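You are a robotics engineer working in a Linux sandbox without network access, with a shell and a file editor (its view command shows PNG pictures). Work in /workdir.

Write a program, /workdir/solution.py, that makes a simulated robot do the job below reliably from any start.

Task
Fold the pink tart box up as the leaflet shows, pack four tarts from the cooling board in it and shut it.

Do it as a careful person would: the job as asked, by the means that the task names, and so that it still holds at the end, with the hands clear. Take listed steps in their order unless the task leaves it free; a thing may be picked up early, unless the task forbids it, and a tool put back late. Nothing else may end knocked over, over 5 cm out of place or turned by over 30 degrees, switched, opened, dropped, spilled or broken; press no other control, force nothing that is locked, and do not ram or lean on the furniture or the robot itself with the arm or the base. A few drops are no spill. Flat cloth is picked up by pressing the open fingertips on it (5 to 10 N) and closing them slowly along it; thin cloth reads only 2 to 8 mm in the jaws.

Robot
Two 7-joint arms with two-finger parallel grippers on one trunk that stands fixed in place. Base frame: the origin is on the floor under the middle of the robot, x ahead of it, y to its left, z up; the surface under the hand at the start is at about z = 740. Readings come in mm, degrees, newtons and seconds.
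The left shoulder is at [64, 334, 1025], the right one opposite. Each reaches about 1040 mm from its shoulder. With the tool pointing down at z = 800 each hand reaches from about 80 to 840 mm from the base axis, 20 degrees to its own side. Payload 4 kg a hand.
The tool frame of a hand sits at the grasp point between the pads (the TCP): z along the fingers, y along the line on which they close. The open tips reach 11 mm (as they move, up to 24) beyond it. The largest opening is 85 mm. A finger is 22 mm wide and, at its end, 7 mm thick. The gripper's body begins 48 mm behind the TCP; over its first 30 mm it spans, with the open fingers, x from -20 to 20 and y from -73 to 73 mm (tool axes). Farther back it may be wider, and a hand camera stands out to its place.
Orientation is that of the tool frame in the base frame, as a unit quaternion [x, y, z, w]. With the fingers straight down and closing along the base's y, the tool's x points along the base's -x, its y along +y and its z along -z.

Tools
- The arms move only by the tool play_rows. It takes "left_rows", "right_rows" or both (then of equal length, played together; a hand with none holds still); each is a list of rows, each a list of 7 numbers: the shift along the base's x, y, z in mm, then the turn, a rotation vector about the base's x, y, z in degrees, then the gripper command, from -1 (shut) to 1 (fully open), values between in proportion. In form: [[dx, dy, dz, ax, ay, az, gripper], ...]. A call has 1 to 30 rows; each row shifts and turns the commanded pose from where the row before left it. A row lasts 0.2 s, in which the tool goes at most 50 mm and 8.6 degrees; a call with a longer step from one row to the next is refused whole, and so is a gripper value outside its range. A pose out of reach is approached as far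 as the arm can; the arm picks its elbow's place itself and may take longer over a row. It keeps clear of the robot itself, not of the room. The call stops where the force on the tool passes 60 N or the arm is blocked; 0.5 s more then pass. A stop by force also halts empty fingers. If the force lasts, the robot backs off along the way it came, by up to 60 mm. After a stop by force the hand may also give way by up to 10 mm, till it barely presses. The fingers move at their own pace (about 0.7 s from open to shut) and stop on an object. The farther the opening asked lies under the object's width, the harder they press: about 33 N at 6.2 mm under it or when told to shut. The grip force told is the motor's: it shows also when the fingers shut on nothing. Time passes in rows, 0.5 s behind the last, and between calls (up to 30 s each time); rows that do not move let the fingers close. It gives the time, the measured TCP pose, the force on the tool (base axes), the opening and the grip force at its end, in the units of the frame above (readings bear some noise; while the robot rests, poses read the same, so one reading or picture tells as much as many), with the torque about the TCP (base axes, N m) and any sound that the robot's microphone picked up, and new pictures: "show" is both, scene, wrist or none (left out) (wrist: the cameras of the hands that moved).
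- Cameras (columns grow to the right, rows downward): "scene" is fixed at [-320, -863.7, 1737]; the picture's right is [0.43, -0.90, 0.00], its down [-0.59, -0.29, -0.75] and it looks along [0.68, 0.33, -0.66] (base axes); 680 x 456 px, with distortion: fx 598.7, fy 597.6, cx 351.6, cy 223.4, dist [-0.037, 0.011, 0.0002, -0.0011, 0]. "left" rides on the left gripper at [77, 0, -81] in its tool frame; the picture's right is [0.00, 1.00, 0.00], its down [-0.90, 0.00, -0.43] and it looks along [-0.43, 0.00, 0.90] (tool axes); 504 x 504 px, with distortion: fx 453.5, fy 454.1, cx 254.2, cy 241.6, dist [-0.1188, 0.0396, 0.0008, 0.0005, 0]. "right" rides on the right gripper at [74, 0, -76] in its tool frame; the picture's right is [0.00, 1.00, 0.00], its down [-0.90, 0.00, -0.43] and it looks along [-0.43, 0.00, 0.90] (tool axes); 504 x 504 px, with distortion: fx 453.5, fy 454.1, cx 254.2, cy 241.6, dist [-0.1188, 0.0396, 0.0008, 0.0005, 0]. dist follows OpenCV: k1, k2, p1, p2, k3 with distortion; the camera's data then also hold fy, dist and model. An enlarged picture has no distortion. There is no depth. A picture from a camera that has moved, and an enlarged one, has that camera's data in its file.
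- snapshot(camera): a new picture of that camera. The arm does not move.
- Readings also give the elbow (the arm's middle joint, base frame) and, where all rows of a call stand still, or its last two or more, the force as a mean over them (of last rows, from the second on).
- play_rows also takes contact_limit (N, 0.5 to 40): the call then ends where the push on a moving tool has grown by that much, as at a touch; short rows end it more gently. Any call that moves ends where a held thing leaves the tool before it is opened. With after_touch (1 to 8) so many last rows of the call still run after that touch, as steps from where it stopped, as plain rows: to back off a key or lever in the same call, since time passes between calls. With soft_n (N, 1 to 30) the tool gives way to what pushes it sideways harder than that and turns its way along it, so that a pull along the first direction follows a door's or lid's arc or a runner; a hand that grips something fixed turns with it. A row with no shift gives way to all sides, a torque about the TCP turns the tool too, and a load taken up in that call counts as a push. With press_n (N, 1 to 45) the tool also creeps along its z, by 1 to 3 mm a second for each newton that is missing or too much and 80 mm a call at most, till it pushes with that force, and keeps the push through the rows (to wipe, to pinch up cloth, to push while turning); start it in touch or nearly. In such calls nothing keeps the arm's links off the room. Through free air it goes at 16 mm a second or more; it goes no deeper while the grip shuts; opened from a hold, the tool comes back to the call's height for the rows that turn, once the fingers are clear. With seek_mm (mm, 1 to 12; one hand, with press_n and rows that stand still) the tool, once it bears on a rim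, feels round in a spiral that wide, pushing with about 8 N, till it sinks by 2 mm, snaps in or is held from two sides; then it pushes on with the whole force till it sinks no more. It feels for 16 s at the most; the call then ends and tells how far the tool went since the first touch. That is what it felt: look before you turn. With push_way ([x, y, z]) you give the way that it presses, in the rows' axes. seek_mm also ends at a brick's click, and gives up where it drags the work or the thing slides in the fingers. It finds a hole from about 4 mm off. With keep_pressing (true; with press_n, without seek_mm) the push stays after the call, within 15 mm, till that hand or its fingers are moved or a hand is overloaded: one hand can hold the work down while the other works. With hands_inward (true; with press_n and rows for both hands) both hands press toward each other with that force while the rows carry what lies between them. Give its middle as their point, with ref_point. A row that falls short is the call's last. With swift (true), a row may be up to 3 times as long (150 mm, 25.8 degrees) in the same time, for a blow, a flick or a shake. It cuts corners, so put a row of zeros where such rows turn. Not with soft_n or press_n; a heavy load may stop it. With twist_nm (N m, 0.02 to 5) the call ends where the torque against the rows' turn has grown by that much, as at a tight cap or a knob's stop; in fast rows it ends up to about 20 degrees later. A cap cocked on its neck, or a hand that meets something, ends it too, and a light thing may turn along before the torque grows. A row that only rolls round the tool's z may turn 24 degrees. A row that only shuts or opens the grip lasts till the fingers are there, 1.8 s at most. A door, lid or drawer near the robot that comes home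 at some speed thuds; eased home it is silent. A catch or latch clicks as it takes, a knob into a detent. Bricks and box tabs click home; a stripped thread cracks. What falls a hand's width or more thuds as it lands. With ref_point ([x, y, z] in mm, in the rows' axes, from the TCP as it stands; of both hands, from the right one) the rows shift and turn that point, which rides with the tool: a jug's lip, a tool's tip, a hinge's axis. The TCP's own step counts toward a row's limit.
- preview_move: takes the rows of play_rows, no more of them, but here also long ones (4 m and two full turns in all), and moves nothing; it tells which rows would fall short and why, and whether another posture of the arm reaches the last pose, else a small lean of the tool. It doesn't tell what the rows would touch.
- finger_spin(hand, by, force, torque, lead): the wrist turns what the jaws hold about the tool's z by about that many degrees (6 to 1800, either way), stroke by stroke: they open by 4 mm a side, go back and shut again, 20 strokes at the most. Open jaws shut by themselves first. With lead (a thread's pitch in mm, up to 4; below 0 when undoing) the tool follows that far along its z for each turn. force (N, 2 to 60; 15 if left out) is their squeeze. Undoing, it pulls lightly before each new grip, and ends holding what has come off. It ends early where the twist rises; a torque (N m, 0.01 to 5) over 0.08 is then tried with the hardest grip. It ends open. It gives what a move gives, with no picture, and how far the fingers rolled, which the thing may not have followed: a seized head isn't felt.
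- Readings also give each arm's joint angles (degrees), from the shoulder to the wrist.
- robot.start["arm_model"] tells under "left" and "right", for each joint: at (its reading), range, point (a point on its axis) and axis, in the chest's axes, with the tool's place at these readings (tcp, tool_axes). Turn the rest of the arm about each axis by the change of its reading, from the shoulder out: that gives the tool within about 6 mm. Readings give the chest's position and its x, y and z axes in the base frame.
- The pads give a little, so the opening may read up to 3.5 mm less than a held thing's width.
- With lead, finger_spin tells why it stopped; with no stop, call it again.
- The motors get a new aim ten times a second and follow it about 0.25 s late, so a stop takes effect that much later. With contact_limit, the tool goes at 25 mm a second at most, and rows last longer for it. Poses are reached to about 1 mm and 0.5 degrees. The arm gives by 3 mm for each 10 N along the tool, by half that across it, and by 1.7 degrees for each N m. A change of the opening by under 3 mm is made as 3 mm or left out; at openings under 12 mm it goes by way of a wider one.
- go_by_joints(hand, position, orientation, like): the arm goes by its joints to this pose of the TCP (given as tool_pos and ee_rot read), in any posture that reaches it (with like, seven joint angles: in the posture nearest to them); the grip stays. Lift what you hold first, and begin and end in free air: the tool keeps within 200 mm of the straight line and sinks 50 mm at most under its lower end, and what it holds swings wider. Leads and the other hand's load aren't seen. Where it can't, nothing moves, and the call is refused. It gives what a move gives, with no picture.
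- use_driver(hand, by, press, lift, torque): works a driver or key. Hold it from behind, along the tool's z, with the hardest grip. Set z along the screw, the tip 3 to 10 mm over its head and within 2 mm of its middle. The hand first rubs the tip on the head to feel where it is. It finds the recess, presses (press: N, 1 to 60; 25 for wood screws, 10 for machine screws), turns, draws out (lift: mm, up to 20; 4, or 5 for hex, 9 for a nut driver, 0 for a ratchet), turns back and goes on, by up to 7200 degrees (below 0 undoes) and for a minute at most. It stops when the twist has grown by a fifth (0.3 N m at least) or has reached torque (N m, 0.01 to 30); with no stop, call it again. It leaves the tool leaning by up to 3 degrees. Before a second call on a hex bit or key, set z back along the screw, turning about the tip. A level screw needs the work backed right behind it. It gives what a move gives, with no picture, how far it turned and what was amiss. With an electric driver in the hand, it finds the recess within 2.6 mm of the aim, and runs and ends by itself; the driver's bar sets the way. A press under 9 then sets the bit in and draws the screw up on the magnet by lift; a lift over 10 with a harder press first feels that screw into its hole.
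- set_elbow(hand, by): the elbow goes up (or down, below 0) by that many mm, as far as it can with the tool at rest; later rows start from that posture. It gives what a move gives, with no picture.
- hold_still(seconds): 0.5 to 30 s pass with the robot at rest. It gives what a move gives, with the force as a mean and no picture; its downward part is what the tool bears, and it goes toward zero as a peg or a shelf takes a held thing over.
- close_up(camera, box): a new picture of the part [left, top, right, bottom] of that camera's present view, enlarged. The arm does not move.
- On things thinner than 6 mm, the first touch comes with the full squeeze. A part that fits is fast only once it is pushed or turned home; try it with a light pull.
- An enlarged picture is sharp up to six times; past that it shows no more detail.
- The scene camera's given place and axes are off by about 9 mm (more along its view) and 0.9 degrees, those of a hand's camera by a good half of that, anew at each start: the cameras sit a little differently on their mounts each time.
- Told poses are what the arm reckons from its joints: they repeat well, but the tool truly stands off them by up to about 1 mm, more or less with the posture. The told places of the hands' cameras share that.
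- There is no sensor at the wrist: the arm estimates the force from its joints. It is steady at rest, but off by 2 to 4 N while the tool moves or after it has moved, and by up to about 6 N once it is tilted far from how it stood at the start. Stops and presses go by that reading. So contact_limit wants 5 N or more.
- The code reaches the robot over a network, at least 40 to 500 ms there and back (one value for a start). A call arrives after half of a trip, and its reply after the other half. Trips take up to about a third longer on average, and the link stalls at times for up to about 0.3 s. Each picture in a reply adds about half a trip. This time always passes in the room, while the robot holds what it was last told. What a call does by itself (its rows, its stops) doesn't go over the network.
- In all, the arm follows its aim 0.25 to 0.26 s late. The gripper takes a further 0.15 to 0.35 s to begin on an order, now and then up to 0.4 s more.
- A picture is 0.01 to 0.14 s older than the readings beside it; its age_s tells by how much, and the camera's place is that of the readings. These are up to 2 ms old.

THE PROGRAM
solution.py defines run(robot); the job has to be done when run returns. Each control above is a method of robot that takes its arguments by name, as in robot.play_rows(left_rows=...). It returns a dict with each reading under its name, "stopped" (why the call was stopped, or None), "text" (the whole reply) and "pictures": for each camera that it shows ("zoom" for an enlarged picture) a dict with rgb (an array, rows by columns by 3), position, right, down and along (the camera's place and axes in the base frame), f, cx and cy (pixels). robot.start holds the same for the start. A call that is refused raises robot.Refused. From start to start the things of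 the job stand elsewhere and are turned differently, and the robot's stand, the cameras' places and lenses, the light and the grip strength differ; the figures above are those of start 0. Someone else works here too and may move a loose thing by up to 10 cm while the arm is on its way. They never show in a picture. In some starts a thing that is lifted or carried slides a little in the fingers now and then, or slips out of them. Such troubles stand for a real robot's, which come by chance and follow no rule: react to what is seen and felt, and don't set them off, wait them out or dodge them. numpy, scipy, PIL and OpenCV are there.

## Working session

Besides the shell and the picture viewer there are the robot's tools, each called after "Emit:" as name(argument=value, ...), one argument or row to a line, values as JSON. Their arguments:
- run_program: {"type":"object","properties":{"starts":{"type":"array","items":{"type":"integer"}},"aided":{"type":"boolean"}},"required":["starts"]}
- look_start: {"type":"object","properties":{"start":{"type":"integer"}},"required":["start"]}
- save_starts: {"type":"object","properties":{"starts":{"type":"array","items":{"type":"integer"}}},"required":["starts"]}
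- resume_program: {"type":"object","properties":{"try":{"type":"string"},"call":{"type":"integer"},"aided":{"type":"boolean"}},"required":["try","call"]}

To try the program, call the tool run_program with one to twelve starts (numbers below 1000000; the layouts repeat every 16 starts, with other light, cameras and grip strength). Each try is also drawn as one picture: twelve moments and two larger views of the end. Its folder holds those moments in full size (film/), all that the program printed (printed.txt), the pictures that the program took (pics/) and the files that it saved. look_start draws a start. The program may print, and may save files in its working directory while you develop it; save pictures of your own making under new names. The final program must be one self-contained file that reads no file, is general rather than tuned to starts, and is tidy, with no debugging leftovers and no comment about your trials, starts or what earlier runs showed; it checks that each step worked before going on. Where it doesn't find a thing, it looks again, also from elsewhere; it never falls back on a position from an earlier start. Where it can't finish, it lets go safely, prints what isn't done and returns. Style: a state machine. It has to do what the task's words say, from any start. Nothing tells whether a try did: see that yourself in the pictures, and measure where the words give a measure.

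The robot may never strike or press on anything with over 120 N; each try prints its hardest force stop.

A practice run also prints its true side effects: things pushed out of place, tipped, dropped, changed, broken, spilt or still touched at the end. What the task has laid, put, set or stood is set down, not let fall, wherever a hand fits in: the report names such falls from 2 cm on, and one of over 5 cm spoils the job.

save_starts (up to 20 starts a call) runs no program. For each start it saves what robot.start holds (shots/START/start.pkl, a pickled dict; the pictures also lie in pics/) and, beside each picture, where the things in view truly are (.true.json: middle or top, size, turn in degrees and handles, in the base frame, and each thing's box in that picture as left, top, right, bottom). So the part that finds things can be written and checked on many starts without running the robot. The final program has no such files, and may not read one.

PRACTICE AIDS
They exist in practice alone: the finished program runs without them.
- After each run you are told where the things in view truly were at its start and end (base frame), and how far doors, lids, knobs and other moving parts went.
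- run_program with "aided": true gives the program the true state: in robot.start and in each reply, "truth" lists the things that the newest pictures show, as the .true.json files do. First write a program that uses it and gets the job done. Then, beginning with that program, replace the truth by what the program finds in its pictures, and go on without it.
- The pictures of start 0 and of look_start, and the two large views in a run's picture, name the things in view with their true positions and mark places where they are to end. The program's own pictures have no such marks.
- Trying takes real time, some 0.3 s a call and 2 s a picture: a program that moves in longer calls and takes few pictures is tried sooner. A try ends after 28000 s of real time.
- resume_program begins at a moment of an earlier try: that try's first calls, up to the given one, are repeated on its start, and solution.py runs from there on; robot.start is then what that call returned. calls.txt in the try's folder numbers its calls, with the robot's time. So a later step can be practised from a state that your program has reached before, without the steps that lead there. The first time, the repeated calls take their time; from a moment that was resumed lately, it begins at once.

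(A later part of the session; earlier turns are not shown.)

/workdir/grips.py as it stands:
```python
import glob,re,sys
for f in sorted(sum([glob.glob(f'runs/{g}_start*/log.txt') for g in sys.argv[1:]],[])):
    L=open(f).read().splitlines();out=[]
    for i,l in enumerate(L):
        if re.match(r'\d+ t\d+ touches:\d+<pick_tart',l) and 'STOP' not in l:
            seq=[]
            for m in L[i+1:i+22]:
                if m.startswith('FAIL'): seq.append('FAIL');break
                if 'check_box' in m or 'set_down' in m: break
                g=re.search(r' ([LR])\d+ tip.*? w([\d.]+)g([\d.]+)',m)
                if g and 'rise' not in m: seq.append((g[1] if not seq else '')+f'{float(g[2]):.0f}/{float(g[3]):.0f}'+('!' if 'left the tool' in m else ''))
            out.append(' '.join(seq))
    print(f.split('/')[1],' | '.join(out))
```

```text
truly, parts that move: pink tart box right back ear turns from 90 (shut) to 0 (open) degrees: 0 at the start, -65 to 156 on the way, 90.7 at the end; pink tart box right lid wing turns from 90 (shut) to 0 (open) degrees: 0 at the start, 0 to 0 on the way, -0 at the end; pink tart box back wall turns from 90 (shut) to 0 (open) degrees: -0 at the start, -0 to 0.4 on the way, 0 at the end; pink tart box lid turns from 90 (shut) to 0 (open) degrees: 0 at the start, -0.3 to 0 on the way, -0 at the end; pink tart box right side turns from 90 (shut) to 0 (open) degrees: 0 at the start, 0 to 157 on the way, 89.2 at the end; pink tart box lid flap turns from 90 (shut) to 0 (open) degrees: 0 at the start, 0 to 0 on the way, 0 at the end; pink tart box left lid wing turns from 90 (shut) to 0 (open) degrees: 0 at the start, 0 to 0 on the way, 0 at the end; pink tart box left back ear turns from 90 (shut) to 0 (open) degrees: 0 at the start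, -36.3 to 160.8 on the way, 92.7 at the end
c246 roll_front: the tabs did not click into their slots
c285 roll_front: the tabs did not click into their slots
c323 roll_front: the tabs did not click into their slots
c361 roll_front: the tabs did not click into their slots
Not done: latching the front wall, raising the back wall, folding the lid's wings and flap, packing four tarts, shutting the lid
end c364 t691 real 494s err[2.5, 2.2, 0.3] -0.3 FW45/52 WT78/36 IW34/72 LFE90/85 RFE90/86 | FW52 WT36 IW72 LS88 LBE93 LFE85 RS89 RBE91 RFE86

start 51: the program ran to its end; ended at 616 s after 299 calls; force stops 0; side effects: none; picture: runs/080_start51/film.png
truly, at the start (base frame, mm): pink tart box middle [595.0, -510.0, 741.0], turned 122.0 degrees; tart middle [779.0, -236.0, 759.0], turned -121.0 degrees; pink tart box inside top [594.0, -511.0, 743.0], turned 122.0 degrees; tart middle [748.0, -159.0, 759.0], turned -158.0 degrees; tart middle [843.0, -389.0, 759.0], turned -47.0 degrees; tart middle [811.0, -312.0, 759.0], turned -84.0 degrees; pink tart box back wall middle [507.0, -565.0, 741.0], turned to -0.0 degrees (shut 90.0, open 0.0); pink tart box right back ear middle [456.0, -481.0, 741.0], turned to 0.0 degrees (shut 90.0, open 0.0); pink tart box right side middle [543.0, -427.0, 741.0], turned to 0.0 degrees (shut 90.0, open 0.0); pink tart box lid middle [424.0, -617.0, 741.0], turned to 0.0 degrees (shut 90.0, open 0.0); pink tart box right lid wing middle [375.0, -543.0, 741.0], turned to 0.0 degrees (shut 90.0, open 0.0); pink tart box left back ear middle [560.0, -648.0, 741.0], turned to 0.0 degrees (shut 90.0, open 0.0); pink tart box left side middle [647.0, -594.0, 741.0], turned to 0.0 degrees (shut 90.0, open 0.0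); pink tart box left lid wing middle [468.0, -693.0, 741.0], turned to 0.0 degrees (shut 90.0, open 0.0); pink tart box front wall middle [683.0, -456.0, 741.0], turned to -0.0 degrees (shut 90.0, open 0.0); pink tart box right front ear middle [633.0, -371.0, 741.0], turned to -0.0 degrees (shut 90.0, open 0.0)
truly, at the end (base frame, mm): pink tart box middle [507.0, -321.0, 742.0], turned 78.0 degrees; tart middle [779.0, -236.0, 759.0], turned -121.0 degrees; pink tart box inside top [506.0, -321.0, 743.0], turned 78.0 degrees; tart middle [748.0, -159.0, 759.0], turned -158.0 degrees; tart middle [843.0, -389.0, 759.0], turned -47.0 degrees; tart middle [811.0, -312.0, 759.0], turned -84.0 degrees; pink tart box right side middle [523.0, -249.0, 763.0], turned to 96.6 degrees (shut 90.0, open 0.0); pink tart box right front ear middle [626.0, -273.0, 763.0], turned to 3.6 degrees (shut 90.0, open 0.0); pink tart box right back ear middle [423.0, -225.0, 763.0], turned to -4.4 degrees (shut 90.0, open 0.0); pink tart box front wall middle [608.0, -343.0, 742.0], turned to 0.4 degrees (shut 90.0, open 0.0); pink tart box left front ear middle [576.0, -388.0, 764.0], turned to 83.5 degrees (shut 90.0, open 0.0); pink tart box wall top middle [632.0, -349.0, 742.0], turned to -0.2 degrees (shut 90.0, open 0.0); pink tart box inner wall middle [656.0, -354.0, 742.0], turned to 0.4 degrees (shut 90.0, open 0.0); pink tart box back wall middle [406.0, -299.0, 742.0], turned to 0.1 degrees (shut 90.0, open 0.0); pink tart box left side middle [491.0, -397.0, 763.0], turned to 88.0 degrees (shut 90.0, open 0.0); pink tart box left back ear middle [420.0, -356.0, 764.0], turned to 92.3 degrees (shut 90.0, open 0.0)
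truly, parts that move: pink tart box back wall turns from 90 (shut) to 0 (open) degrees: -0 at the start, -8 to 0.7 on the way, 0.1 at the end; pink tart box right back ear turns from 90 (shut) to 0 (open) degrees: 0 at the start, -78.9 to 18.1 on the way, -4.4 at the end; pink tart box right side turns from 90 (shut) to 0 (open) degrees: 0 at the start, 0 to 161.3 on the way, 96.6 at the end; pink tart box lid turns from 90 (shut) to 0 (open) degrees: 0 at the start, -0.8 to 0 on the way, -0.6 at the end; pink tart box right lid wing turns from 90 (shut) to 0 (open) degrees: 0 at the start, 0 to 0.6 on the way, 0.5 at the end; pink tart box left back ear turns from 90 (shut) to 0 (open) degrees: 0 at the start, -67.8 to 158.8 on the way, 92.3 at the end; pink tart box left side turns from 90 (shut) to 0 (open) degrees: 0 at the start, -0.1 to 157.5 on the way, 88 at the end; pink tart box left lid wing turns from 90 (shut) to 0 (open) degrees: 0 at the start, 0 to 0.3 on the way, 0.1 at the end
c179 fold_front_ears: the box has left its place at the edge
c259 roll_front: the left arm stopped: out of reach
While letting go: the left arm stopped: out of reach
While letting go: the left arm stopped: out of reach
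While letting go: the left arm stopped: out of reach
While letting go: the right arm stopped: out of reach
c272 roll_front: the left arm stopped: out of reach
While letting go: the left arm stopped: out of reach
While letting go: the right arm stopped: out of reach
c283 roll_front: the left arm stopped: out of reach
While letting go: the left arm stopped: out of reach
While letting go: the right arm stopped: out of reach
c293 roll_front: the left arm stopped: out of reach
While letting go: the left arm stopped: out of reach
While letting go: the right arm stopped: out of reach
Not done: latching the front wall, raising the back wall, folding the lid's wings and flap, packing four tarts, shutting the lid
end c299 t616 real 368s err[13.8, 2.2, 0.9] 0.5 RBE92/-4 RFE92/4 | LS88 LBE92 LFE84 RS97 RBE-4 RFE4

start 52: the program ran to its end; ended at 948 s after 565 calls; force stops 0; side effects: none; picture: runs/080_start52/film.png
truly, at the start (base frame, mm): pink tart box middle [597.0, -400.0, 741.0], turned 146.0 degrees; tart middle [779.0, -252.0, 759.0], turned -81.0 degrees; pink tart box inside top [596.0, -401.0, 743.0], turned 146.0 degrees; tart middle [815.0, -327.0, 759.0], turned -44.0 degrees; tart middle [743.0, -177.0, 759.0], turned -118.0 degrees; tart middle [707.0, -102.0, 759.0], turned -155.0 degrees; pink tart box right back ear middle [459.0, -430.0, 741.0], turned to 0.0 degrees (shut 90.0, open 0.0); pink tart box back wall middle [539.0, -485.0, 741.0], turned to -0.0 degrees (shut 90.0, open 0.0); pink tart box right lid wing middle [409.0, -519.0, 741.0], turned to 0.0 degrees (shut 90.0, open 0.0); pink tart box lid middle [484.0, -566.0, 741.0], turned to 0.0 degrees (shut 90.0, open 0.0); pink tart box right side middle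 [516.0, -345.0, 741.0], turned to 0.0 degrees (shut 90.0, open 0.0); pink tart box left back ear middle [621.0, -540.0, 741.0], turned to 0.0 degrees (shut 90.0, open 0.0); pink tart box left lid wing middle [556.0, -618.0, 741.0], turned to 0.0 degrees (shut 90.0, open 0.0); pink tart box lid flap middle [431.0, -643.0, 741.0], turned to 0.0 degrees (shut 90.0, open 0.0); pink tart box left side middle [679.0, -455.0, 741.0], turned to 0.0 degrees (shut 90.0, open 0.0); pink tart box right front ear middle [576.0, -258.0, 741.0], turned to -0.0 degrees (shut 90.0, open 0.0)
truly, at the end (base frame, mm): pink tart box middle [521.0, -315.0, 741.0], turned 135.0 degrees; pink tart box inside top [520.0, -316.0, 743.0], turned 135.0 degrees; pink tart box right side middle [467.0, -261.0, 763.0], turned to 90.2 degrees (shut 90.0, open 0.0); pink tart box right lid wing middle [468.0, -268.0, 767.0], turned to 93.1 degrees (shut 90.0, open 0.0); pink tart box wall top middle [577.0, -260.0, 785.0], turned to 81.2 degrees (shut 90.0, open 0.0); pink tart box lid flap middle [571.0, -266.0, 765.0], turned to 85.8 degrees (shut 90.0, open 0.0); pink tart box inner wall middle [574.0, -263.0, 764.0], turned to 97.8 degrees (shut 90.0, open 0.0); pink tart box front wall middle [579.0, -258.0, 763.0], turned to 89.4 degrees (shut 90.0, open 0.0); pink tart box lid middle [516.0, -320.0, 783.0], turned to 93.7 degrees (shut 90.0, open 0.0); pink tart box back wall middle [463.0, -374.0, 763.0], turned to 87.1 degrees (shut 90.0, open 0.0); pink tart box left back ear middle [502.0, -407.0, 763.0], turned to 89.4 degrees (shut 90.0, open 0.0); pink tart box left lid wing middle [568.0, -368.0, 767.0], turned to 95.2 degrees (shut 90.0, open 0.0); pink tart box left side middle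 [575.0, -369.0, 763.0], turned to 90.4 degrees (shut 90.0, open 0.0); crate end middle [287.0, -731.0, 810.0], turned -135.0 degrees; crate end middle [260.0, -758.0, 810.0], turned -135.0 degrees; cooling board middle [761.0, -215.0, 745.0], turned -155.0 degrees
truly, parts that move: pink tart box right back ear turns from 90 (shut) to 0 (open) degrees: 0 at the start, -60 to 157 on the way, 89.4 at the end; pink tart box back wall turns from 90 (shut) to 0 (open) degrees: -0 at the start, -0 to 90.6 on the way, 87.1 at the end; pink tart box right lid wing turns from 90 (shut) to 0 (open) degrees: 0 at the start, 0 to 158.3 on the way, 93.1 at the end; pink tart box lid turns from 90 (shut) to 0 (open) degrees: 0 at the start, -2.4 to 93.7 on the way, 93.7 at the end; pink tart box right side turns from 90 (shut) to 0 (open) degrees: 0 at the start, 0 to 154.7 on the way, 90.2 at the end; pink tart box left back ear turns from 90 (shut) to 0 (open) degrees: 0 at the start, -68.5 to 158.5 on the way, 89.4 at the end; pink tart box left lid wing turns from 90 (shut) to 0 (open) degrees: 0 at the start, 0 to 162.9 on the way, 95.2 at the end; pink tart box lid flap turns from 90 (shut) to 0 (open) degrees: 0 at the start, 0 to 111.8 on the way, 85.8 at the end
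c462 pick_tart: the tart is not in the fingers
end c565 t948 real 634s err[-0.8, 0.0, 1.1] 0.2 LBE92/89 LW98/95 | FW89 WT81 IW98 BW87 LID94 FL86 LS90 LBE89 LFE90 LW95 RS90 RBE89 RFE90 RW93

start 53: the program ran to its end; ended at 857 s after 507 calls; force stops 0; side effects: none; picture: runs/080_start53/film.png
truly, at the start (base frame, mm): pink tart box middle [600.0, -334.0, 741.0], turned 124.0 degrees; tart middle [875.0, -315.0, 759.0], turned 29.0 degrees; pink tart box inside top [599.0, -335.0, 743.0], turned 124.0 degrees; tart middle [834.0, -242.0, 759.0], turned 66.0 degrees; tart middle [794.0, -170.0, 759.0], turned 103.0 degrees; tart middle [753.0, -98.0, 759.0], turned 140.0 degrees; pink tart box left lid wing middle [480.0, -522.0, 741.0], turned to 0.0 degrees (shut 90.0, open 0.0); pink tart box lid middle [433.0, -447.0, 741.0], turned to 0.0 degrees (shut 90.0, open 0.0); pink tart box back wall middle [514.0, -392.0, 741.0], turned to -0.0 degrees (shut 90.0, open 0.0); pink tart box left back ear middle [570.0, -473.0, 741.0], turned to 0.0 degrees (shut 90.0, open 0.0); pink tart box lid flap middle [356.0, -499.0, 741.0], turned to 0.0 degrees (shut 90.0, open 0.0); pink tart box right lid wing middle [381.0, -375.0, 741.0], turned to 0.0 degrees (shut 90.0, open 0.0); pink tart box right back ear middle [460.0, -311.0, 741.0], turned to 0.0 degrees (shut 90.0, open 0.0); pink tart box left side middle [655.0, -416.0, 741.0], turned to 0.0 degrees (shut 90.0, open 0.0); tart box leaflet middle [741.0, -587.0, 873.0], turned -142.0 degrees; crate end middle [322.0, -696.0, 810.0], turned -135.0 degrees
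truly, at the end (base frame, mm): pink tart box middle [564.0, -272.0, 741.0], turned 136.0 degrees; pink tart box inside top [563.0, -274.0, 743.0], turned 136.0 degrees; pink tart box right side middle [509.0, -219.0, 763.0], turned to 90.3 degrees (shut 90.0, open 0.0); pink tart box right lid wing middle [510.0, -226.0, 769.0], turned to 94.0 degrees (shut 90.0, open 0.0); pink tart box wall top middle [619.0, -216.0, 785.0], turned to 80.7 degrees (shut 90.0, open 0.0); pink tart box lid flap middle [613.0, -222.0, 769.0], turned to 86.8 degrees (shut 90.0, open 0.0); pink tart box inner wall middle [616.0, -219.0, 764.0], turned to 98.2 degrees (shut 90.0, open 0.0); pink tart box front wall middle [621.0, -214.0, 763.0], turned to 89.4 degrees (shut 90.0, open 0.0); pink tart box lid middle [559.0, -278.0, 785.0], turned to 92.5 degrees (shut 90.0, open 0.0); pink tart box back wall middle [506.0, -332.0, 763.0], turned to 87.0 degrees (shut 90.0, open 0.0); pink tart box left back ear middle [547.0, -365.0, 763.0], turned to 89.3 degrees (shut 90.0, open 0.0); pink tart box left lid wing middle [612.0, -325.0, 769.0], turned to 95.2 degrees (shut 90.0, open 0.0); pink tart box left side middle [619.0, -326.0, 763.0], turned to 90.1 degrees (shut 90.0, open 0.0); crate end middle [322.0, -696.0, 810.0], turned -135.0 degrees; crate end middle [296.0, -723.0, 810.0], turned -135.0 degrees; cooling board middle [814.0, -206.0, 745.0], turned 29.0 degrees
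truly, parts that move: pink tart box left lid wing turns from 90 (shut) to 0 (open) degrees: 0 at the start, 0 to 162.5 on the way, 95.2 at the end; pink tart box lid turns from 90 (shut) to 0 (open) degrees: 0 at the start, -2.4 to 92.5 on the way, 92.5 at the end; pink tart box back wall turns from 90 (shut) to 0 (open) degrees: -0 at the start, -0 to 90.6 on the way, 87 at the end; pink tart box left back ear turns from 90 (shut) to 0 (open) degrees: 0 at the start, -65.8 to 159.5 on the way, 89.3 at the end; pink tart box lid flap turns from 90 (shut) to 0 (open) degrees: 0 at the start, 0 to 105.8 on the way, 86.8 at the end; pink tart box right lid wing turns from 90 (shut) to 0 (open) degrees: 0 at the start, -0.1 to 160.1 on the way, 94 at the end; pink tart box right back ear turns from 90 (shut) to 0 (open) degrees: 0 at the start, -57.2 to 154.6 on the way, 89.4 at the end; pink tart box left side turns from 90 (shut) to 0 (open) degrees: 0 at the start, -0.1 to 156.8 on the way, 90.1 at the end
end c507 t856 real 619s err[0.5, -0.3, 0.5] 0.0 IW96/98 LBE93/89 | FW89 WT81 IW98 BW87 LID92 FL87 LS90 LBE89 LFE90 LW95 RS90 RBE89 RFE90 RW94

start 55: the program ran to its end; ended at 1066 s after 569 calls; force stops 1, the hardest at 60 N; side effects: none; picture: runs/080_start55/film.png
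truly, at the start (base frame, mm): pink tart box middle [636.0, -464.0, 741.0], turned 134.0 degrees; tart middle [897.0, -195.0, 759.0], turned 99.0 degrees; pink tart box inside top [635.0, -465.0, 743.0], turned 134.0 degrees; tart middle [733.0, -220.0, 759.0], turned 173.0 degrees; tart middle [815.0, -207.0, 759.0], turned 136.0 degrees; tart middle [651.0, -232.0, 759.0], turned -150.0 degrees; pink tart box right back ear middle [494.0, -465.0, 741.0], turned to 0.0 degrees (shut 90.0, open 0.0); pink tart box right side middle [568.0, -393.0, 741.0], turned to 0.0 degrees (shut 90.0, open 0.0); pink tart box back wall middle [561.0, -536.0, 741.0], turned to -0.0 degrees (shut 90.0, open 0.0); pink tart box right lid wing middle [427.0, -542.0, 741.0], turned to 0.0 degrees (shut 90.0, open 0.0); pink tart box lid middle [491.0, -604.0, 741.0], turned to 0.0 degrees (shut 90.0, open 0.0); pink tart box right front ear middle [644.0, -321.0, 741.0], turned to -0.0 degrees (shut 90.0, open 0.0); pink tart box left back ear middle [630.0, -606.0, 741.0], turned to 0.0 degrees (shut 90.0, open 0.0); pink tart box front wall middle [710.0, -393.0, 741.0], turned to -0.0 degrees (shut 90.0, open 0.0); pink tart box left side middle [704.0, -535.0, 741.0], turned to 0.0 degrees (shut 90.0, open 0.0); pink tart box left lid wing middle [550.0, -669.0, 741.0], turned to 0.0 degrees (shut 90.0, open 0.0)
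truly, at the end (base frame, mm): pink tart box middle [495.0, -413.0, 741.0], turned 136.0 degrees; pink tart box inside top [494.0, -414.0, 743.0], turned 136.0 degrees; pink tart box right side middle [441.0, -359.0, 763.0], turned to 90.4 degrees (shut 90.0, open 0.0); pink tart box right lid wing middle [442.0, -366.0, 768.0], turned to 94.2 degrees (shut 90.0, open 0.0); pink tart box wall top middle [550.0, -357.0, 785.0], turned to 83.0 degrees (shut 90.0, open 0.0); pink tart box lid flap middle [544.0, -363.0, 767.0], turned to 86.2 degrees (shut 90.0, open 0.0); pink tart box inner wall middle [548.0, -359.0, 764.0], turned to 96.0 degrees (shut 90.0, open 0.0); pink tart box front wall middle [553.0, -354.0, 763.0], turned to 89.4 degrees (shut 90.0, open 0.0); pink tart box lid middle [490.0, -418.0, 784.0], turned to 93.2 degrees (shut 90.0, open 0.0); pink tart box right back ear middle [403.0, -432.0, 763.0], turned to 89.4 degrees (shut 90.0, open 0.0); crate end middle [322.0, -767.0, 810.0], turned -135.0 degrees; pink tart box back wall middle [437.0, -472.0, 763.0], turned to 87.1 degrees (shut 90.0, open 0.0); crate end middle [296.0, -793.0, 810.0], turned -135.0 degrees; pink tart box left back ear middle [477.0, -505.0, 763.0], turned to 89.4 degrees (shut 90.0, open 0.0); pink tart box left lid wing middle [543.0, -465.0, 768.0], turned to 94.8 degrees (shut 90.0, open 0.0); pink tart box left side middle [550.0, -466.0, 763.0], turned to 90.4 degrees (shut 90.0, open 0.0)
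truly, parts that move: pink tart box right back ear turns from 90 (shut) to 0 (open) degrees: 0 at the start, -63.3 to 166.1 on the way, 89.4 at the end; pink tart box right side turns from 90 (shut) to 0 (open) degrees: 0 at the start, 0 to 155.9 on the way, 90.4 at the end; pink tart box back wall turns from 90 (shut) to 0 (open) degrees: -0 at the start, -0.1 to 90.7 on the way, 87.1 at the end; pink tart box right lid wing turns from 90 (shut) to 0 (open) degrees: 0 at the start, 0 to 159.9 on the way, 94.2 at the end; pink tart box lid turns from 90 (shut) to 0 (open) degrees: 0 at the start, -2.4 to 93.2 on the way, 93.2 at the end; pink tart box right front ear turns from 90 (shut) to 0 (open) degrees: -0 at the start, -63.4 to 141.3 on the way, 89.6 at the end; pink tart box left back ear turns from 90 (shut) to 0 (open) degrees: 0 at the start, -61.9 to 160.9 on the way, 89.4 at the end; pink tart box front wall turns from 90 (shut) to 0 (open) degrees: -0 at the start, -0 to 90.8 on the way, 89.4 at the end
c81 fold_right_side: the left arm stopped: stopped in row 22 (right hand): the force on the tool passed its limit at 60 N (the readings are from after the stop); the commanded pose is now the measured one
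c171 fold_front_ears: the box has left its place at the edge
end c569 t1066 real 678s err[0.6, -0.2, 0.6] 0.4 LBE94/89 RBE97/89 | FW89 WT83 IW96 BW87 LID93 FL86 LS90 LBE89 LFE90 LW95 RS90 RBE89 RFE90 RW94

start 58: the program ran to its end; ended at 905 s after 529 calls; force stops 0; side effects: none; picture: runs/080_start58/film.png
truly, at the start (base frame, mm): pink tart box middle [564.0, -453.0, 741.0], turned 141.0 degrees; tart middle [765.0, -262.0, 759.0], turned 71.0 degrees; pink tart box inside top [563.0, -454.0, 743.0], turned 141.0 degrees; tart middle [719.0, -193.0, 759.0], turned 108.0 degrees; tart middle [674.0, -124.0, 759.0], turned 145.0 degrees; tart middle [811.0, -331.0, 759.0], turned 34.0 degrees; pink tart box lid middle [438.0, -610.0, 741.0], turned to 0.0 degrees (shut 90.0, open 0.0); pink tart box left lid wing middle [505.0, -667.0, 741.0], turned to 0.0 degrees (shut 90.0, open 0.0); pink tart box back wall middle [499.0, -533.0, 741.0], turned to -0.0 degrees (shut 90.0, open 0.0); pink tart box right lid wing middle [367.0, -556.0, 741.0], turned to 0.0 degrees (shut 90.0, open 0.0); crate end middle [287.0, -731.0, 810.0], turned -135.0 degrees; pink tart box lid flap middle [379.0, -682.0, 741.0], turned to 0.0 degrees (shut 90.0, open 0.0); pink tart box left back ear middle [576.0, -594.0, 741.0], turned to 0.0 degrees (shut 90.0, open 0.0); pink tart box right back ear middle [424.0, -471.0, 741.0], turned to 0.0 degrees (shut 90.0, open 0.0); crate end middle [260.0, -758.0, 810.0], turned -135.0 degrees; pink tart box left side middle [641.0, -514.0, 741.0], turned to 0.0 degrees (shut 90.0, open 0.0)
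truly, at the end (base frame, mm): pink tart box middle [528.0, -312.0, 741.0], turned 136.0 degrees; pink tart box inside top [527.0, -314.0, 743.0], turned 136.0 degrees; pink tart box right side middle [473.0, -259.0, 763.0], turned to 89.8 degrees (shut 90.0, open 0.0); pink tart box right lid wing middle [474.0, -266.0, 768.0], turned to 94.2 degrees (shut 90.0, open 0.0); pink tart box wall top middle [583.0, -256.0, 785.0], turned to 81.3 degrees (shut 90.0, open 0.0); pink tart box lid flap middle [577.0, -262.0, 766.0], turned to 86.2 degrees (shut 90.0, open 0.0); pink tart box inner wall middle [580.0, -259.0, 764.0], turned to 97.6 degrees (shut 90.0, open 0.0); pink tart box front wall middle [585.0, -254.0, 763.0], turned to 89.4 degrees (shut 90.0, open 0.0); pink tart box lid middle [523.0, -317.0, 784.0], turned to 93.3 degrees (shut 90.0, open 0.0); pink tart box right back ear middle [436.0, -332.0, 763.0], turned to 89.3 degrees (shut 90.0, open 0.0); pink tart box back wall middle [470.0, -372.0, 763.0], turned to 87.1 degrees (shut 90.0, open 0.0); pink tart box left back ear middle [511.0, -405.0, 763.0], turned to 89.3 degrees (shut 90.0, open 0.0); pink tart box left lid wing middle [575.0, -365.0, 768.0], turned to 95.8 degrees (shut 90.0, open 0.0); pink tart box left side middle [583.0, -366.0, 763.0], turned to 89.8 degrees (shut 90.0, open 0.0); crate end middle [287.0, -731.0, 810.0], turned -135.0 degrees; cooling board middle [742.0, -227.0, 745.0], turned 34.0 degrees
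truly, parts that move: pink tart box lid turns from 90 (shut) to 0 (open) degrees: 0 at the start, -2.4 to 93.3 on the way, 93.3 at the end; pink tart box left lid wing turns from 90 (shut) to 0 (open) degrees: 0 at the start, 0 to 162.5 on the way, 95.8 at the end; pink tart box back wall turns from 90 (shut) to 0 (open) degrees: -0 at the start, -0 to 90.6 on the way, 87.1 at the end; pink tart box right lid wing turns from 90 (shut) to 0 (open) degrees: 0 at the start, 0 to 160.1 on the way, 94.2 at the end; pink tart box lid flap turns from 90 (shut) to 0 (open) degrees: 0 at the start, 0 to 108.5 on the way, 86.2 at the end; pink tart box left back ear turns from 90 (shut) to 0 (open) degrees: 0 at the start, -65.3 to 159.6 on the way, 89.3 at the end; pink tart box right back ear turns from 90 (shut) to 0 (open) degrees: 0 at the start, -62.7 to 154.7 on the way, 89.3 at the end; pink tart box left side turns from 90 (shut) to 0 (open) degrees: 0 at the start, -0.1 to 156.6 on the way, 89.8 at the end
end c529 t905 real 609s err[0.7, -0.5, 0.5] -0.1 LBE93/89 | FW89 WT81 IW98 BW87 LID93 FL86 LS90 LBE89 LFE90 LW96 RS90 RBE89 RFE90 RW94

start 61: the program ran to its end; ended at 880 s after 513 calls; force stops 0; side effects: none; picture: runs/080_start61/film.png
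truly, at the start (base frame, mm): pink tart box middle [580.0, -447.0, 741.0], turned 123.0 degrees; tart middle [775.0, -155.0, 759.0], turned 100.0 degrees; pink tart box inside top [578.0, -447.0, 743.0], turned 123.0 degrees; tart middle [848.0, -304.0, 759.0], turned 26.0 degrees; tart middle [812.0, -230.0, 759.0], turned 63.0 degrees; tart middle [739.0, -81.0, 759.0], turned 137.0 degrees; pink tart box back wall middle [493.0, -503.0, 741.0], turned to -0.0 degrees (shut 90.0, open 0.0); pink tart box lid middle [411.0, -556.0, 741.0], turned to 0.0 degrees (shut 90.0, open 0.0); pink tart box right back ear middle [440.0, -421.0, 741.0], turned to 0.0 degrees (shut 90.0, open 0.0); pink tart box right lid wing middle [361.0, -484.0, 741.0], turned to 0.0 degrees (shut 90.0, open 0.0); pink tart box left lid wing middle [457.0, -632.0, 741.0], turned to 0.0 degrees (shut 90.0, open 0.0); pink tart box left back ear middle [547.0, -585.0, 741.0], turned to 0.0 degrees (shut 90.0, open 0.0); pink tart box lid flap middle [333.0, -608.0, 741.0], turned to 0.0 degrees (shut 90.0, open 0.0); pink tart box right side middle [526.0, -364.0, 741.0], turned to 0.0 degrees (shut 90.0, open 0.0); juice cup middle [612.0, 216.0, 758.0], turned -45.0 degrees; pink tart box left side middle [633.0, -529.0, 741.0], turned to 0.0 degrees (shut 90.0, open 0.0)
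truly, at the end (base frame, mm): pink tart box middle [514.0, -323.0, 741.0], turned 135.0 degrees; pink tart box inside top [512.0, -324.0, 743.0], turned 135.0 degrees; pink tart box right side middle [460.0, -269.0, 763.0], turned to 90.4 degrees (shut 90.0, open 0.0); pink tart box right lid wing middle [460.0, -275.0, 768.0], turned to 93.0 degrees (shut 90.0, open 0.0); pink tart box wall top middle [569.0, -267.0, 785.0], turned to 82.1 degrees (shut 90.0, open 0.0); pink tart box lid flap middle [563.0, -273.0, 768.0], turned to 86.6 degrees (shut 90.0, open 0.0); pink tart box inner wall middle [567.0, -270.0, 764.0], turned to 96.8 degrees (shut 90.0, open 0.0); pink tart box front wall middle [572.0, -265.0, 763.0], turned to 89.4 degrees (shut 90.0, open 0.0); pink tart box lid middle [509.0, -328.0, 785.0], turned to 92.8 degrees (shut 90.0, open 0.0); pink tart box right back ear middle [421.0, -341.0, 763.0], turned to 89.4 degrees (shut 90.0, open 0.0); pink tart box back wall middle [455.0, -381.0, 763.0], turned to 87.0 degrees (shut 90.0, open 0.0); pink tart box left back ear middle [495.0, -415.0, 763.0], turned to 89.4 degrees (shut 90.0, open 0.0); pink tart box left lid wing middle [561.0, -376.0, 768.0], turned to 94.8 degrees (shut 90.0, open 0.0); pink tart box left side middle [568.0, -377.0, 763.0], turned to 90.4 degrees (shut 90.0, open 0.0); crate end middle [287.0, -731.0, 810.0], turned -135.0 degrees; crate end middle [260.0, -758.0, 810.0], turned -135.0 degrees
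truly, parts that move: pink tart box back wall turns from 90 (shut) to 0 (open) degrees: -0 at the start, -0 to 90.6 on the way, 87 at the end; pink tart box lid turns from 90 (shut) to 0 (open) degrees: 0 at the start, -2.4 to 92.8 on the way, 92.8 at the end; pink tart box right back ear turns from 90 (shut) to 0 (open) degrees: 0 at the start, -56.6 to 155 on the way, 89.4 at the end; pink tart box right lid wing turns from 90 (shut) to 0 (open) degrees: 0 at the start, 0 to 160 on the way, 93 at the end; pink tart box left lid wing turns from 90 (shut) to 0 (open) degrees: 0 at the start, 0 to 162.6 on the way, 94.8 at the end; pink tart box left back ear turns from 90 (shut) to 0 (open) degrees: 0 at the start, -64.1 to 160.3 on the way, 89.4 at the end; pink tart box lid flap turns from 90 (shut) to 0 (open) degrees: 0 at the start, 0 to 107.7 on the way, 86.6 at the end; pink tart box right side turns from 90 (shut) to 0 (open) degrees: 0 at the start, 0 to 153.9 on the way, 90.4 at the end
end c513 t880 real 584s err[-1.0, -1.2, 0.2] -0.0 LBE93/89 | FW89 WT82 IW97 BW87 LID93 FL87 LS90 LBE89 LFE90 LW95 RS90 RBE89 RFE90 RW93

start 63: the program ran to its end; ended at 934 s after 542 calls; force stops 0; side effects: none; picture: runs/080_start63/film.png
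truly, at the start (base frame, mm): pink tart box middle [663.0, 34.0, 741.0], turned -178.0 degrees; tart middle [734.0, 330.0, 759.0], turned 117.0 degrees; pink tart box inside top [663.0, 32.0, 743.0], turned -178.0 degrees; tart middle [570.0, 358.0, 759.0], turned -169.0 degrees; tart middle [816.0, 316.0, 759.0], turned 80.0 degrees; tart middle [652.0, 344.0, 759.0], turned 154.0 degrees; cooling board middle [692.0, 337.0, 745.0], turned 80.0 degrees; spindle cap middle [450.0, 590.0, 748.0], turned 0.0 degrees; pink tart box right back ear middle [569.0, -73.0, 741.0], turned to 0.0 degrees (shut 90.0, open 0.0); juice strainer middle [370.0, 585.0, 753.0], turned 0.0 degrees; pink tart box right side middle [565.0, 29.0, 741.0], turned to 0.0 degrees (shut 90.0, open 0.0); pink tart box inner wall middle [656.0, 186.0, 741.0], turned to 0.0 degrees (shut 90.0, open 0.0); pink tart box right front ear middle [560.0, 135.0, 741.0], turned to -0.0 degrees (shut 90.0, open 0.0); pink tart box right lid wing middle [583.0, -174.0, 741.0], turned to 0.0 degrees (shut 90.0, open 0.0); pink tart box wall top middle [657.0, 162.0, 741.0], turned to 0.0 degrees (shut 90.0, open 0.0); juice cup middle [280.0, 585.0, 758.0], turned 0.0 degrees
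truly, at the end (base frame, mm): pink tart box middle [593.0, 33.0, 741.0], turned 179.0 degrees; pink tart box inside top [593.0, 31.0, 743.0], turned 179.0 degrees; pink tart box right side middle [517.0, 33.0, 763.0], turned to 90.3 degrees (shut 90.0, open 0.0); pink tart box right lid wing middle [523.0, 29.0, 768.0], turned to 94.3 degrees (shut 90.0, open 0.0); pink tart box wall top middle [594.0, 111.0, 785.0], turned to 81.3 degrees (shut 90.0, open 0.0); pink tart box lid flap middle [594.0, 103.0, 767.0], turned to 86.5 degrees (shut 90.0, open 0.0); pink tart box inner wall middle [594.0, 107.0, 764.0], turned to 97.6 degrees (shut 90.0, open 0.0); pink tart box front wall middle [594.0, 114.0, 763.0], turned to 89.4 degrees (shut 90.0, open 0.0); pink tart box lid middle [593.0, 25.0, 784.0], turned to 92.9 degrees (shut 90.0, open 0.0); crate end middle [720.0, -314.0, 810.0], turned -90.0 degrees; pink tart box back wall middle [593.0, -50.0, 763.0], turned to 87.1 degrees (shut 90.0, open 0.0); crate end middle [720.0, -352.0, 810.0], turned -90.0 degrees; pink tart box left back ear middle [644.0, -47.0, 763.0], turned to 89.4 degrees (shut 90.0, open 0.0); pink tart box left lid wing middle [664.0, 27.0, 768.0], turned to 94.3 degrees (shut 90.0, open 0.0); pink tart box left side middle [670.0, 32.0, 763.0], turned to 90.5 degrees (shut 90.0, open 0.0); cross divider middle [720.0, -390.0, 781.0], turned -90.0 degrees
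truly, parts that move: pink tart box right back ear turns from 90 (shut) to 0 (open) degrees: 0 at the start, -68.3 to 154.6 on the way, 89.4 at the end; pink tart box right side turns from 90 (shut) to 0 (open) degrees: 0 at the start, 0 to 157.9 on the way, 90.3 at the end; pink tart box inner wall turns from 90 (shut) to 0 (open) degrees: 0 at the start, 0 to 109.7 on the way, 97.6 at the end; pink tart box right front ear turns from 90 (shut) to 0 (open) degrees: -0 at the start, -68.3 to 142.2 on the way, 89.6 at the end; pink tart box right lid wing turns from 90 (shut) to 0 (open) degrees: 0 at the start, 0 to 160 on the way, 94.3 at the end; pink tart box wall top turns from 90 (shut) to 0 (open) degrees: 0 at the start, 0 to 98.3 on the way, 81.3 at the end; pink tart box back wall turns from 90 (shut) to 0 (open) degrees: -0 at the start, -0 to 90.6 on the way, 87.1 at the end; pink tart box lid turns from 90 (shut) to 0 (open) degrees: 0 at the start, -2.4 to 92.9 on the way, 92.9 at the end
end c542 t934 real 630s err[1.2, -1.9, 0.7] -0.4 FW87/89 BW90/87 LID90/93 LBE92/89 LW97/94 | FW89 WT81 IW98 BW87 LID93 FL86 LS90 LBE89 LFE90 LW94 RS90 RBE89 RFE90 RW94
```

```bash
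cd /workdir && cat lg.py; grep "^==\|FAIL" runs/080_start51/log.txt | cut -c1-200 | head -20; python lg.py 080_start55 74 86 full | cut -c1-330
```

```text
import sys,glob,re
run=sys.argv[1];a=int(sys.argv[2]) if len(sys.argv)>2 else 0;b=int(sys.argv[3]) if len(sys.argv)>3 else 9999
full=len(sys.argv)>4
last={};n=0
for l in open(glob.glob(f'/workdir/runs/{run}*/log.txt')[0]):
    l=l.rstrip().replace(', ',',')
    m=re.match(r'(?:== c)?(\d+) ',l)
    if m: n=int(m.group(1))
    if '| ' in l and 'track' not in l:
        h,t=l.split('| ',1) if l.count('| ') else (l,'')
        toks=t.split(' ');out=[]
        for k in toks:
            m2=re.fullmatch(r'([A-Z]{2,3})(-?\d+)',k)
            if m2:
                if last.get(m2.group(1))!=m2.group(2): out.append(k)
                last[m2.group(1)]=m2.group(2)
            else: out.append(k)
        l=h+'|'+' '.join(out)
    l=re.sub(r'^(\d+) t\d+ ([^ <]+)(<[^ <]+)?(<[^ ]+)?',lambda m:m.group(1)+' '+m.group(2)+(m.group(3) or '').split(':')[0],l)
    l=re.sub(r' j7=\S+','',l) if not full else l
    if a<=n<=b and (full or not('snap' in l or ('travel' in l and 'STOP' not in l and '!' not in l and '~' not in l))): print(l[:300 if '~' in l or '!' in l or 'PREV' in l else 190])
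== c0 t0 find_box err[595.0, -510.0, 0.0] 122.0   | 
== c2 t5 survey err[-7.8, -8.0, 0.0] -2.0   | 
== c26 t51 place_box err[0.7, -0.6, 0.9] 0.1  edge 319,258 | 
== c62 t129 calibrate err[0.3, 0.2, 0.9] -0.0  edge 42,41 | 
== c76 t158 fold_right_side err[0.4, -0.2, 0.9] 0.1  edge 43,41 | 
== c117 t232 fold_left_side err[-0.5, -0.5, 0.9] -0.2  edge 49,44 | RS96 RBE-45 RFE-45
== c149 t292 fold_back_ears err[-0.1, -0.4, 0.9] -0.0  edge 52,42 | LS92 LBE-36 LFE-36 RS96 RBE-45 RFE-45
== c169 t346 fold_front_ears err[0.4, -0.9, 0.9] -0.2 RS97/117 RBE92/0 edge 37,111 | LS86 LBE92 LFE-36 RS117 RFE-45
FAILURE fold_front_ears the box has left its place at the edge
== c180 t376 place_box err[-0.2, -1.4, 0.9] -0.0 RBE92/0 edge 26,104 | LS86 LBE92 LFE-36 RS97 RFE-45
== c192 t400 fold_front_ears err[0.2, 0.6, 0.9] -0.0 RBE92/0 edge 38,37 | LS86 LBE92 LFE-36 RS96 RFE-45
== c255 t554 roll_front err[-0.1, 0.1, 0.9] 0.5 RBE92/-4 RFE92/4 edge 381,-30 | LS88 LBE92 LFE84 RS97 RBE-4 RFE4
FAILURE roll_front the left arm stopped: out of reach
== c268 t576 roll_front err[13.8, 2.2, 0.9] 0.5 RBE92/-4 RFE92/4 edge 381,-30 | LS88 LBE92 LFE84 RS97 RBE-4 RFE4
FAILURE roll_front the left arm stopped: out of reach
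== c279 t590 roll_front err[13.8, 2.2, 0.9] 0.5 RBE92/-4 RFE92/4 edge 381,-30 | LS88 LBE92 LFE84 RS97 RBE-4 RFE4
FAILURE roll_front the left arm stopped: out of reach
== c289 t603 roll_front err[13.8, 2.2, 0.9] 0.5 RBE92/-4 RFE92/4 edge 381,-30 | LS88 LBE92 LFE84 RS97 RBE-4 RFE4
FAILURE roll_front the left arm stopped: out of reach
75 travel:766<approach L4 tip[123.2,-19.5,194.1] F[-0.5,-2.7,0.4] w85.2g0.1 j7=66/36/-9/95/76/24/-91,el625 |box[0.5,0.7] 0.4
76 look:1082<fold_right_side snap left |box[0.5,0.7] 0.4
   track True 0.72 1.4s err[1.0,1.2,0.6] 0.4  | est
78 travel:766<approach L4 tip[157.5,-10.4,66.5] F[0.3,-1.5,0.0] w0.0g24.7 j7=64/49/-18/109/126/42/-144,el560 |box[1.0,1.2] 0.4
79 lift_from_below:1255<fold L2 tip[147.7,-9.4,-10.0] F[-0.2,-1.5,0.9] w0.0g25.8 j7=63/61/-18/106/135/48/-152,el493 |box[1.0,1.2] 0.4
80 touches:724<lift_from_below L1 tip[116.6,-10.3,-24.4] F[-0.7,-2.5,1.6] w0.0g25.4 j7=62/63/-18/100/135/45/-149,el475 |box[1.0,1.2] 0.4
81 overfold:1217<lift_from_below L22 tip[38.3,-8.7,38.4] F[1.0,-1.8,1.8] w0.0g25.3 j7=62/59/-12/87/121/30/-132,el503 |box[-11.0,2.0] -0.6 RS128 STOP stopped in row 22 (right hand): the force
FAILURE fold_right_side the left arm stopped: stopped in row 22 (right hand): the force on the tool passed its limit at 60 N (the readings are from after the stop); the commanded pose is now
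82 withdraw:1826<recover L4 tip[87.3,-9.1,71.5] F[-1.4,-2.0,-0.8] w0.0g25.5 j7=63/52/-15/97/121/34/-134,el544 |box[-11.7,1.3] -0.6 RS69
83 rise:810<withdraw L4 tip[87.2,-8.2,184.5] F[-0.2,-3.8,0.7] w0.0g24.8 j7=65/40/-12/94/93/27/-108,el609 |box[-11.7,1.3] -0.6
84 rise:810<withdraw R5 tip[-16.4,19.8,174.8] F[3.1,-0.6,-0.5] w0.0g25.9 j7=-2/23/18/100/-12/64/-20,el671 |box[-11.7,1.3] -0.6
85 travel:766<park R7 tip[-19.8,235.3,245.3] F[2.1,0.1,0.2] w0.0g25.4 j7=-20/7/28/107/-3/67/4,el702 |box[-11.7,1.3] -0.6
86 travel:766<park L4 tip[174.3,-70.5,131.7] F[-1.7,0.2,0.9] w0.0g24.2 j7=59/34/-13/108/92/21/-107,el632 |box[-11.7,1.3] -0.6
== c86 t172 fold_right_side err[-11.7,1.3,0.6] -0.6 RS0/69 edge 39,41 |
```

```bash
cd /workdir && python grips.py 080 | cut -c1-420
```

```text
080_start48 R48/2 48/2 48/1 48/1 48/1 | R48/2! 48/1 48/1 48/1 48/1 | R48/1 48/2 48/2 48/2 48/1 | R48/1! 48/1 48/0 48/1 48/0
080_start49 R47/3 46/2 46/3 47/2 46/2 | R48/1! 48/1 48/0 48/1 48/1 | R49/2! 48/0! 58/0 FAIL | R50/5! 48/1 48/2 48/1 48/2 | R48/2 48/3 48/2! 48/1 48/1 48/1
080_start50 
080_start51 
080_start52 R48/2 48/2 48/2 48/2 48/2 | R51/0! 48/1 48/2 48/1 48/1 | R48/2 85/0 48/0! 58/0 FAIL | R48/2 48/2 48/1 48/1 48/1 | R48/2 48/2 48/2 48/2 48/1
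080_start53 R48/0! 48/2 48/1 48/0 48/0 | R48/1! 48/1 48/1 48/1 48/1 | R46/3 46/3 46/2 46/3 46/3 | R48/2! 48/1 48/2 48/1 48/1
080_start55 R47/3 47/1 47/2 47/1 47/2 | R48/1 48/1 48/2 48/1 48/1 | R47/2 47/2 47/2 47/2 47/2 | R48/2 48/2 48/2 48/1 48/2
080_start58 R48/2 48/2 48/2 48/2 48/2 | R48/2 48/1 48/1 48/2 48/1 | R48/2 48/2 48/1 48/1 48/1 | R48/2 48/1 48/1 48/1 48/1
080_start61 R47/3 47/2 47/2 47/2 47/2 | R47/2 47/1 47/2 47/1 47/1 | R48/1! 48/0 48/1 48/1 48/1 | R50/3! 47/2 47/2 47/1 47/2
080_start63 L48/2 48/2 48/2 48/2 48/2 | L48/2 48/2 48/2 48/1 48/2 | L48/2 48/1 48/1 48/1 48/1 | L48/2 48/1 48/1 48/1 48/1
```

```bash
cd /workdir && python lg.py 080_start51 149 180 | cut -c1-230; python lg.py 080_start55 150 172 | cut -c1-230; python lg.py 080_start55 66 73 | cut -c1-230
```

```text
   track True 0.97 4.0s err[-0.1,-0.4,0.9] -0.0  | est LS92 LFE-37 LBE-35
== c149 t292 fold_back_ears err[-0.1,-0.4,0.9] -0.0  edge 52,42 |
152 swing_ear:1324<fold R3 tip[-114.9,81.6,56.0] F[0.6,-0.3,0.7] w0.0g29.2 |box[-0.1,-0.4] -0.0
153 touches:724<swing_ear R1 tip[-115.8,81.7,20.9] F[2.0,-0.6,-1.1] w0.0g28.7 |box[-0.1,-0.4] -0.0
154 swing_ear:1327<fold R19 tip[-50.9,48.3,13.2] F[1.3,-2.2,-0.6] w0.0g29.0 |box[-0.1,-0.4] -0.0 LS87 LBE159
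155 wait:648<swing_ear L0 tip[1.6,-52.7,9.6] F[3.4,-1.0,32.5] w0.0g26.2 |box[-0.1,-0.4] -0.0 LS86 LBE158
156 swing_ear:1329<fold R9 tip[-51.9,109.8,166.5] F[1.0,-0.7,0.2] w0.0g29.2 |box[-0.8,0.3] -0.0 LBE93
   track True 0.98 0.8s err[-0.2,-0.1,0.9] 0.1  | est LBE93
162 swing_ear:1324<fold R3 tip[114.9,79.0,55.9] F[1.5,-1.3,-0.7] w0.0g26.7 |box[-0.2,-0.1] 0.1
163 touches:724<swing_ear R1 tip[115.2,80.5,20.8] F[0.6,-1.7,-0.8] w0.0g27.2 |box[-0.2,-0.1] 0.1
164 swing_ear:1327<fold R19 tip[43.9,51.9,12.3] F[1.2,-3.4,-0.1] w0.0g27.2 |box[-21.3,-21.4] 17.1 FW2 BW-8 RS117 RBE18
165 wait:648<swing_ear L0 tip[-2.9,-66.0,10.2] F[-4.3,-7.2,34.2] w0.0g25.8 |box[-21.4,-20.0] 17.1 BW-6 RBE14
166 swing_ear:1329<fold R9 tip[45.9,115.8,165.4] F[1.3,-2.4,-0.5] w0.0g26.9 |box[-22.8,-20.1] 18.1 LBE92
   track True 0.70 2.8s err[0.4,-0.9,0.9] -0.2 RS97/117 RBE92/0 | est RBE92
== c169 t346 fold_front_ears err[0.4,-0.9,0.9] -0.2 RS97/117 RBE92/0 edge 37,111 |
171 rise:810<look L4 tip[21.4,-44.8,77.1] F[-2.0,-0.2,0.1] w0.0g28.3 |box[9.7,0.7] 0.8 RS97
172 reaches:776<approach PREVIEW left hand would fall short: row 4 (row 4: the arm would meet the robot's body; short by 53.0 mm and 16.0 degrees; another posture of the arm reaches the last pose)
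173 rise:810<park L2 tip[21.4,-44.7,111.4] F[-2.2,-0.8,0.0] w0.0g28.1 |box[9.7,0.7] 0.8
175 reaches:776<approach PREVIEW left hand would fall short: row 1,2 (row 1: the arm would meet the robot's body; short by 75.0 mm and 2.0 degrees; another posture of the arm reaches the last pose)
176 straighten:795 L0 tip[173.7,-70.4,131.4] F[-3.8,0.1,2.3] w0.0g27.9 |box[9.7,0.7] 0.8
   track True 0.83 0.6s err[-0.2,-1.4,0.9] -0.0 RBE92/0 | est
FAILURE fold_front_ears the box has left its place at the edge
== c180 t376 place_box err[-0.2,-1.4,0.9] -0.0 RBE92/0 edge 26,104 |
150 wait:648<swing_ear L0 tip[2.0,-51.9,9.4] F[2.9,-1.4,33.4] w0.0g24.8 |box[-0.3,1.4] -0.7 LBE160 LFE-32
151 swing_ear:1329<fold R9 tip[-53.1,108.7,166.6] F[0.8,0.2,-1.3] w0.0g28.0 |box[-0.3,1.4] -0.7 LS85 LBE94
153 lift_elbow:801<travel R0 tip[-53.4,108.5,166.6] F[0.6,0.2,-1.9] w0.0g28.4 |box[-0.3,1.4] -0.7 !right hand out of reach,approached as far as the arm can: row 1
   track True 0.97 0.8s err[0.5,1.4,0.6] -0.5  | est LBE94
158 swing_ear:1324<fold R3 tip[118.2,83.2,55.4] F[1.5,0.5,0.8] w0.0g26.6 |box[0.5,1.4] -0.5
159 touches:724<swing_ear R1 tip[118.5,89.4,21.1] F[1.2,-0.5,0.3] w0.0g26.4 |box[0.5,1.4] -0.5
160 swing_ear:1327<fold R19 tip[46.5,52.1,12.5] F[1.3,-0.2,1.5] w0.0g27.6 |box[-5.7,-3.7] 3.5 RS84 RBE166
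161 wait:648<swing_ear L0 tip[0.6,-55.9,9.4] F[-0.6,-2.5,32.8] w0.0g25.1 |box[-5.7,-3.7] 3.5 RBE165
162 swing_ear:1329<fold R9 tip[51.3,119.0,165.7] F[2.1,-1.9,-0.4] w0.0g26.4 |box[-5.7,-3.7] 3.5 RS83 RBE97
   track True 0.92 0.9s err[0.2,1.1,0.6] -0.4  | est RBE97
== c165 t341 fold_front_ears err[0.2,1.1,0.6] -0.4  edge 57,68 |
167 rise:810<look L4 tip[14.1,-50.6,78.1] F[-0.6,-1.9,-1.2] w0.0g28.1 |box[8.0,0.0] 0.6
169 lift_elbow:801<travel L0 tip[13.5,-49.4,78.1] F[-0.2,-2.8,0.0] w0.0g27.8 |box[8.0,0.0] 0.6 !left hand out of reach,approached as far as the arm can: row 1
   track True 0.97 0.2s err[0.7,0.3,0.6] -0.5  | est
FAILURE fold_front_ears the box has left its place at the edge
172 lift_elbow:801<travel L0 tip[118.3,55.7,194.7] F[-0.6,-1.0,-0.5] w85.2g0.0 |box[0.7,0.3] -0.5 !left hand out of reach,approached as far as the arm can: row 1
   track True 0.71 1.5s err[0.5,0.7,0.6] 0.4  | est
71 touches:724<press_down R2 tip[-13.5,20.0,6.5] F[0.3,-0.9,-0.6] w0.0g25.6 |box[0.5,0.7] 0.4
72 press_down:1200<hold R6 tip[-14.4,19.3,3.9] F[8.5,4.3,35.1] w0.0g24.7 |box[0.5,0.7] 0.4
73 press_down:1202<hold R3 tip[-14.4,19.2,3.9] F[4.7,0.8,32.6] w0.0g24.8 |box[0.5,0.7] 0.4
```

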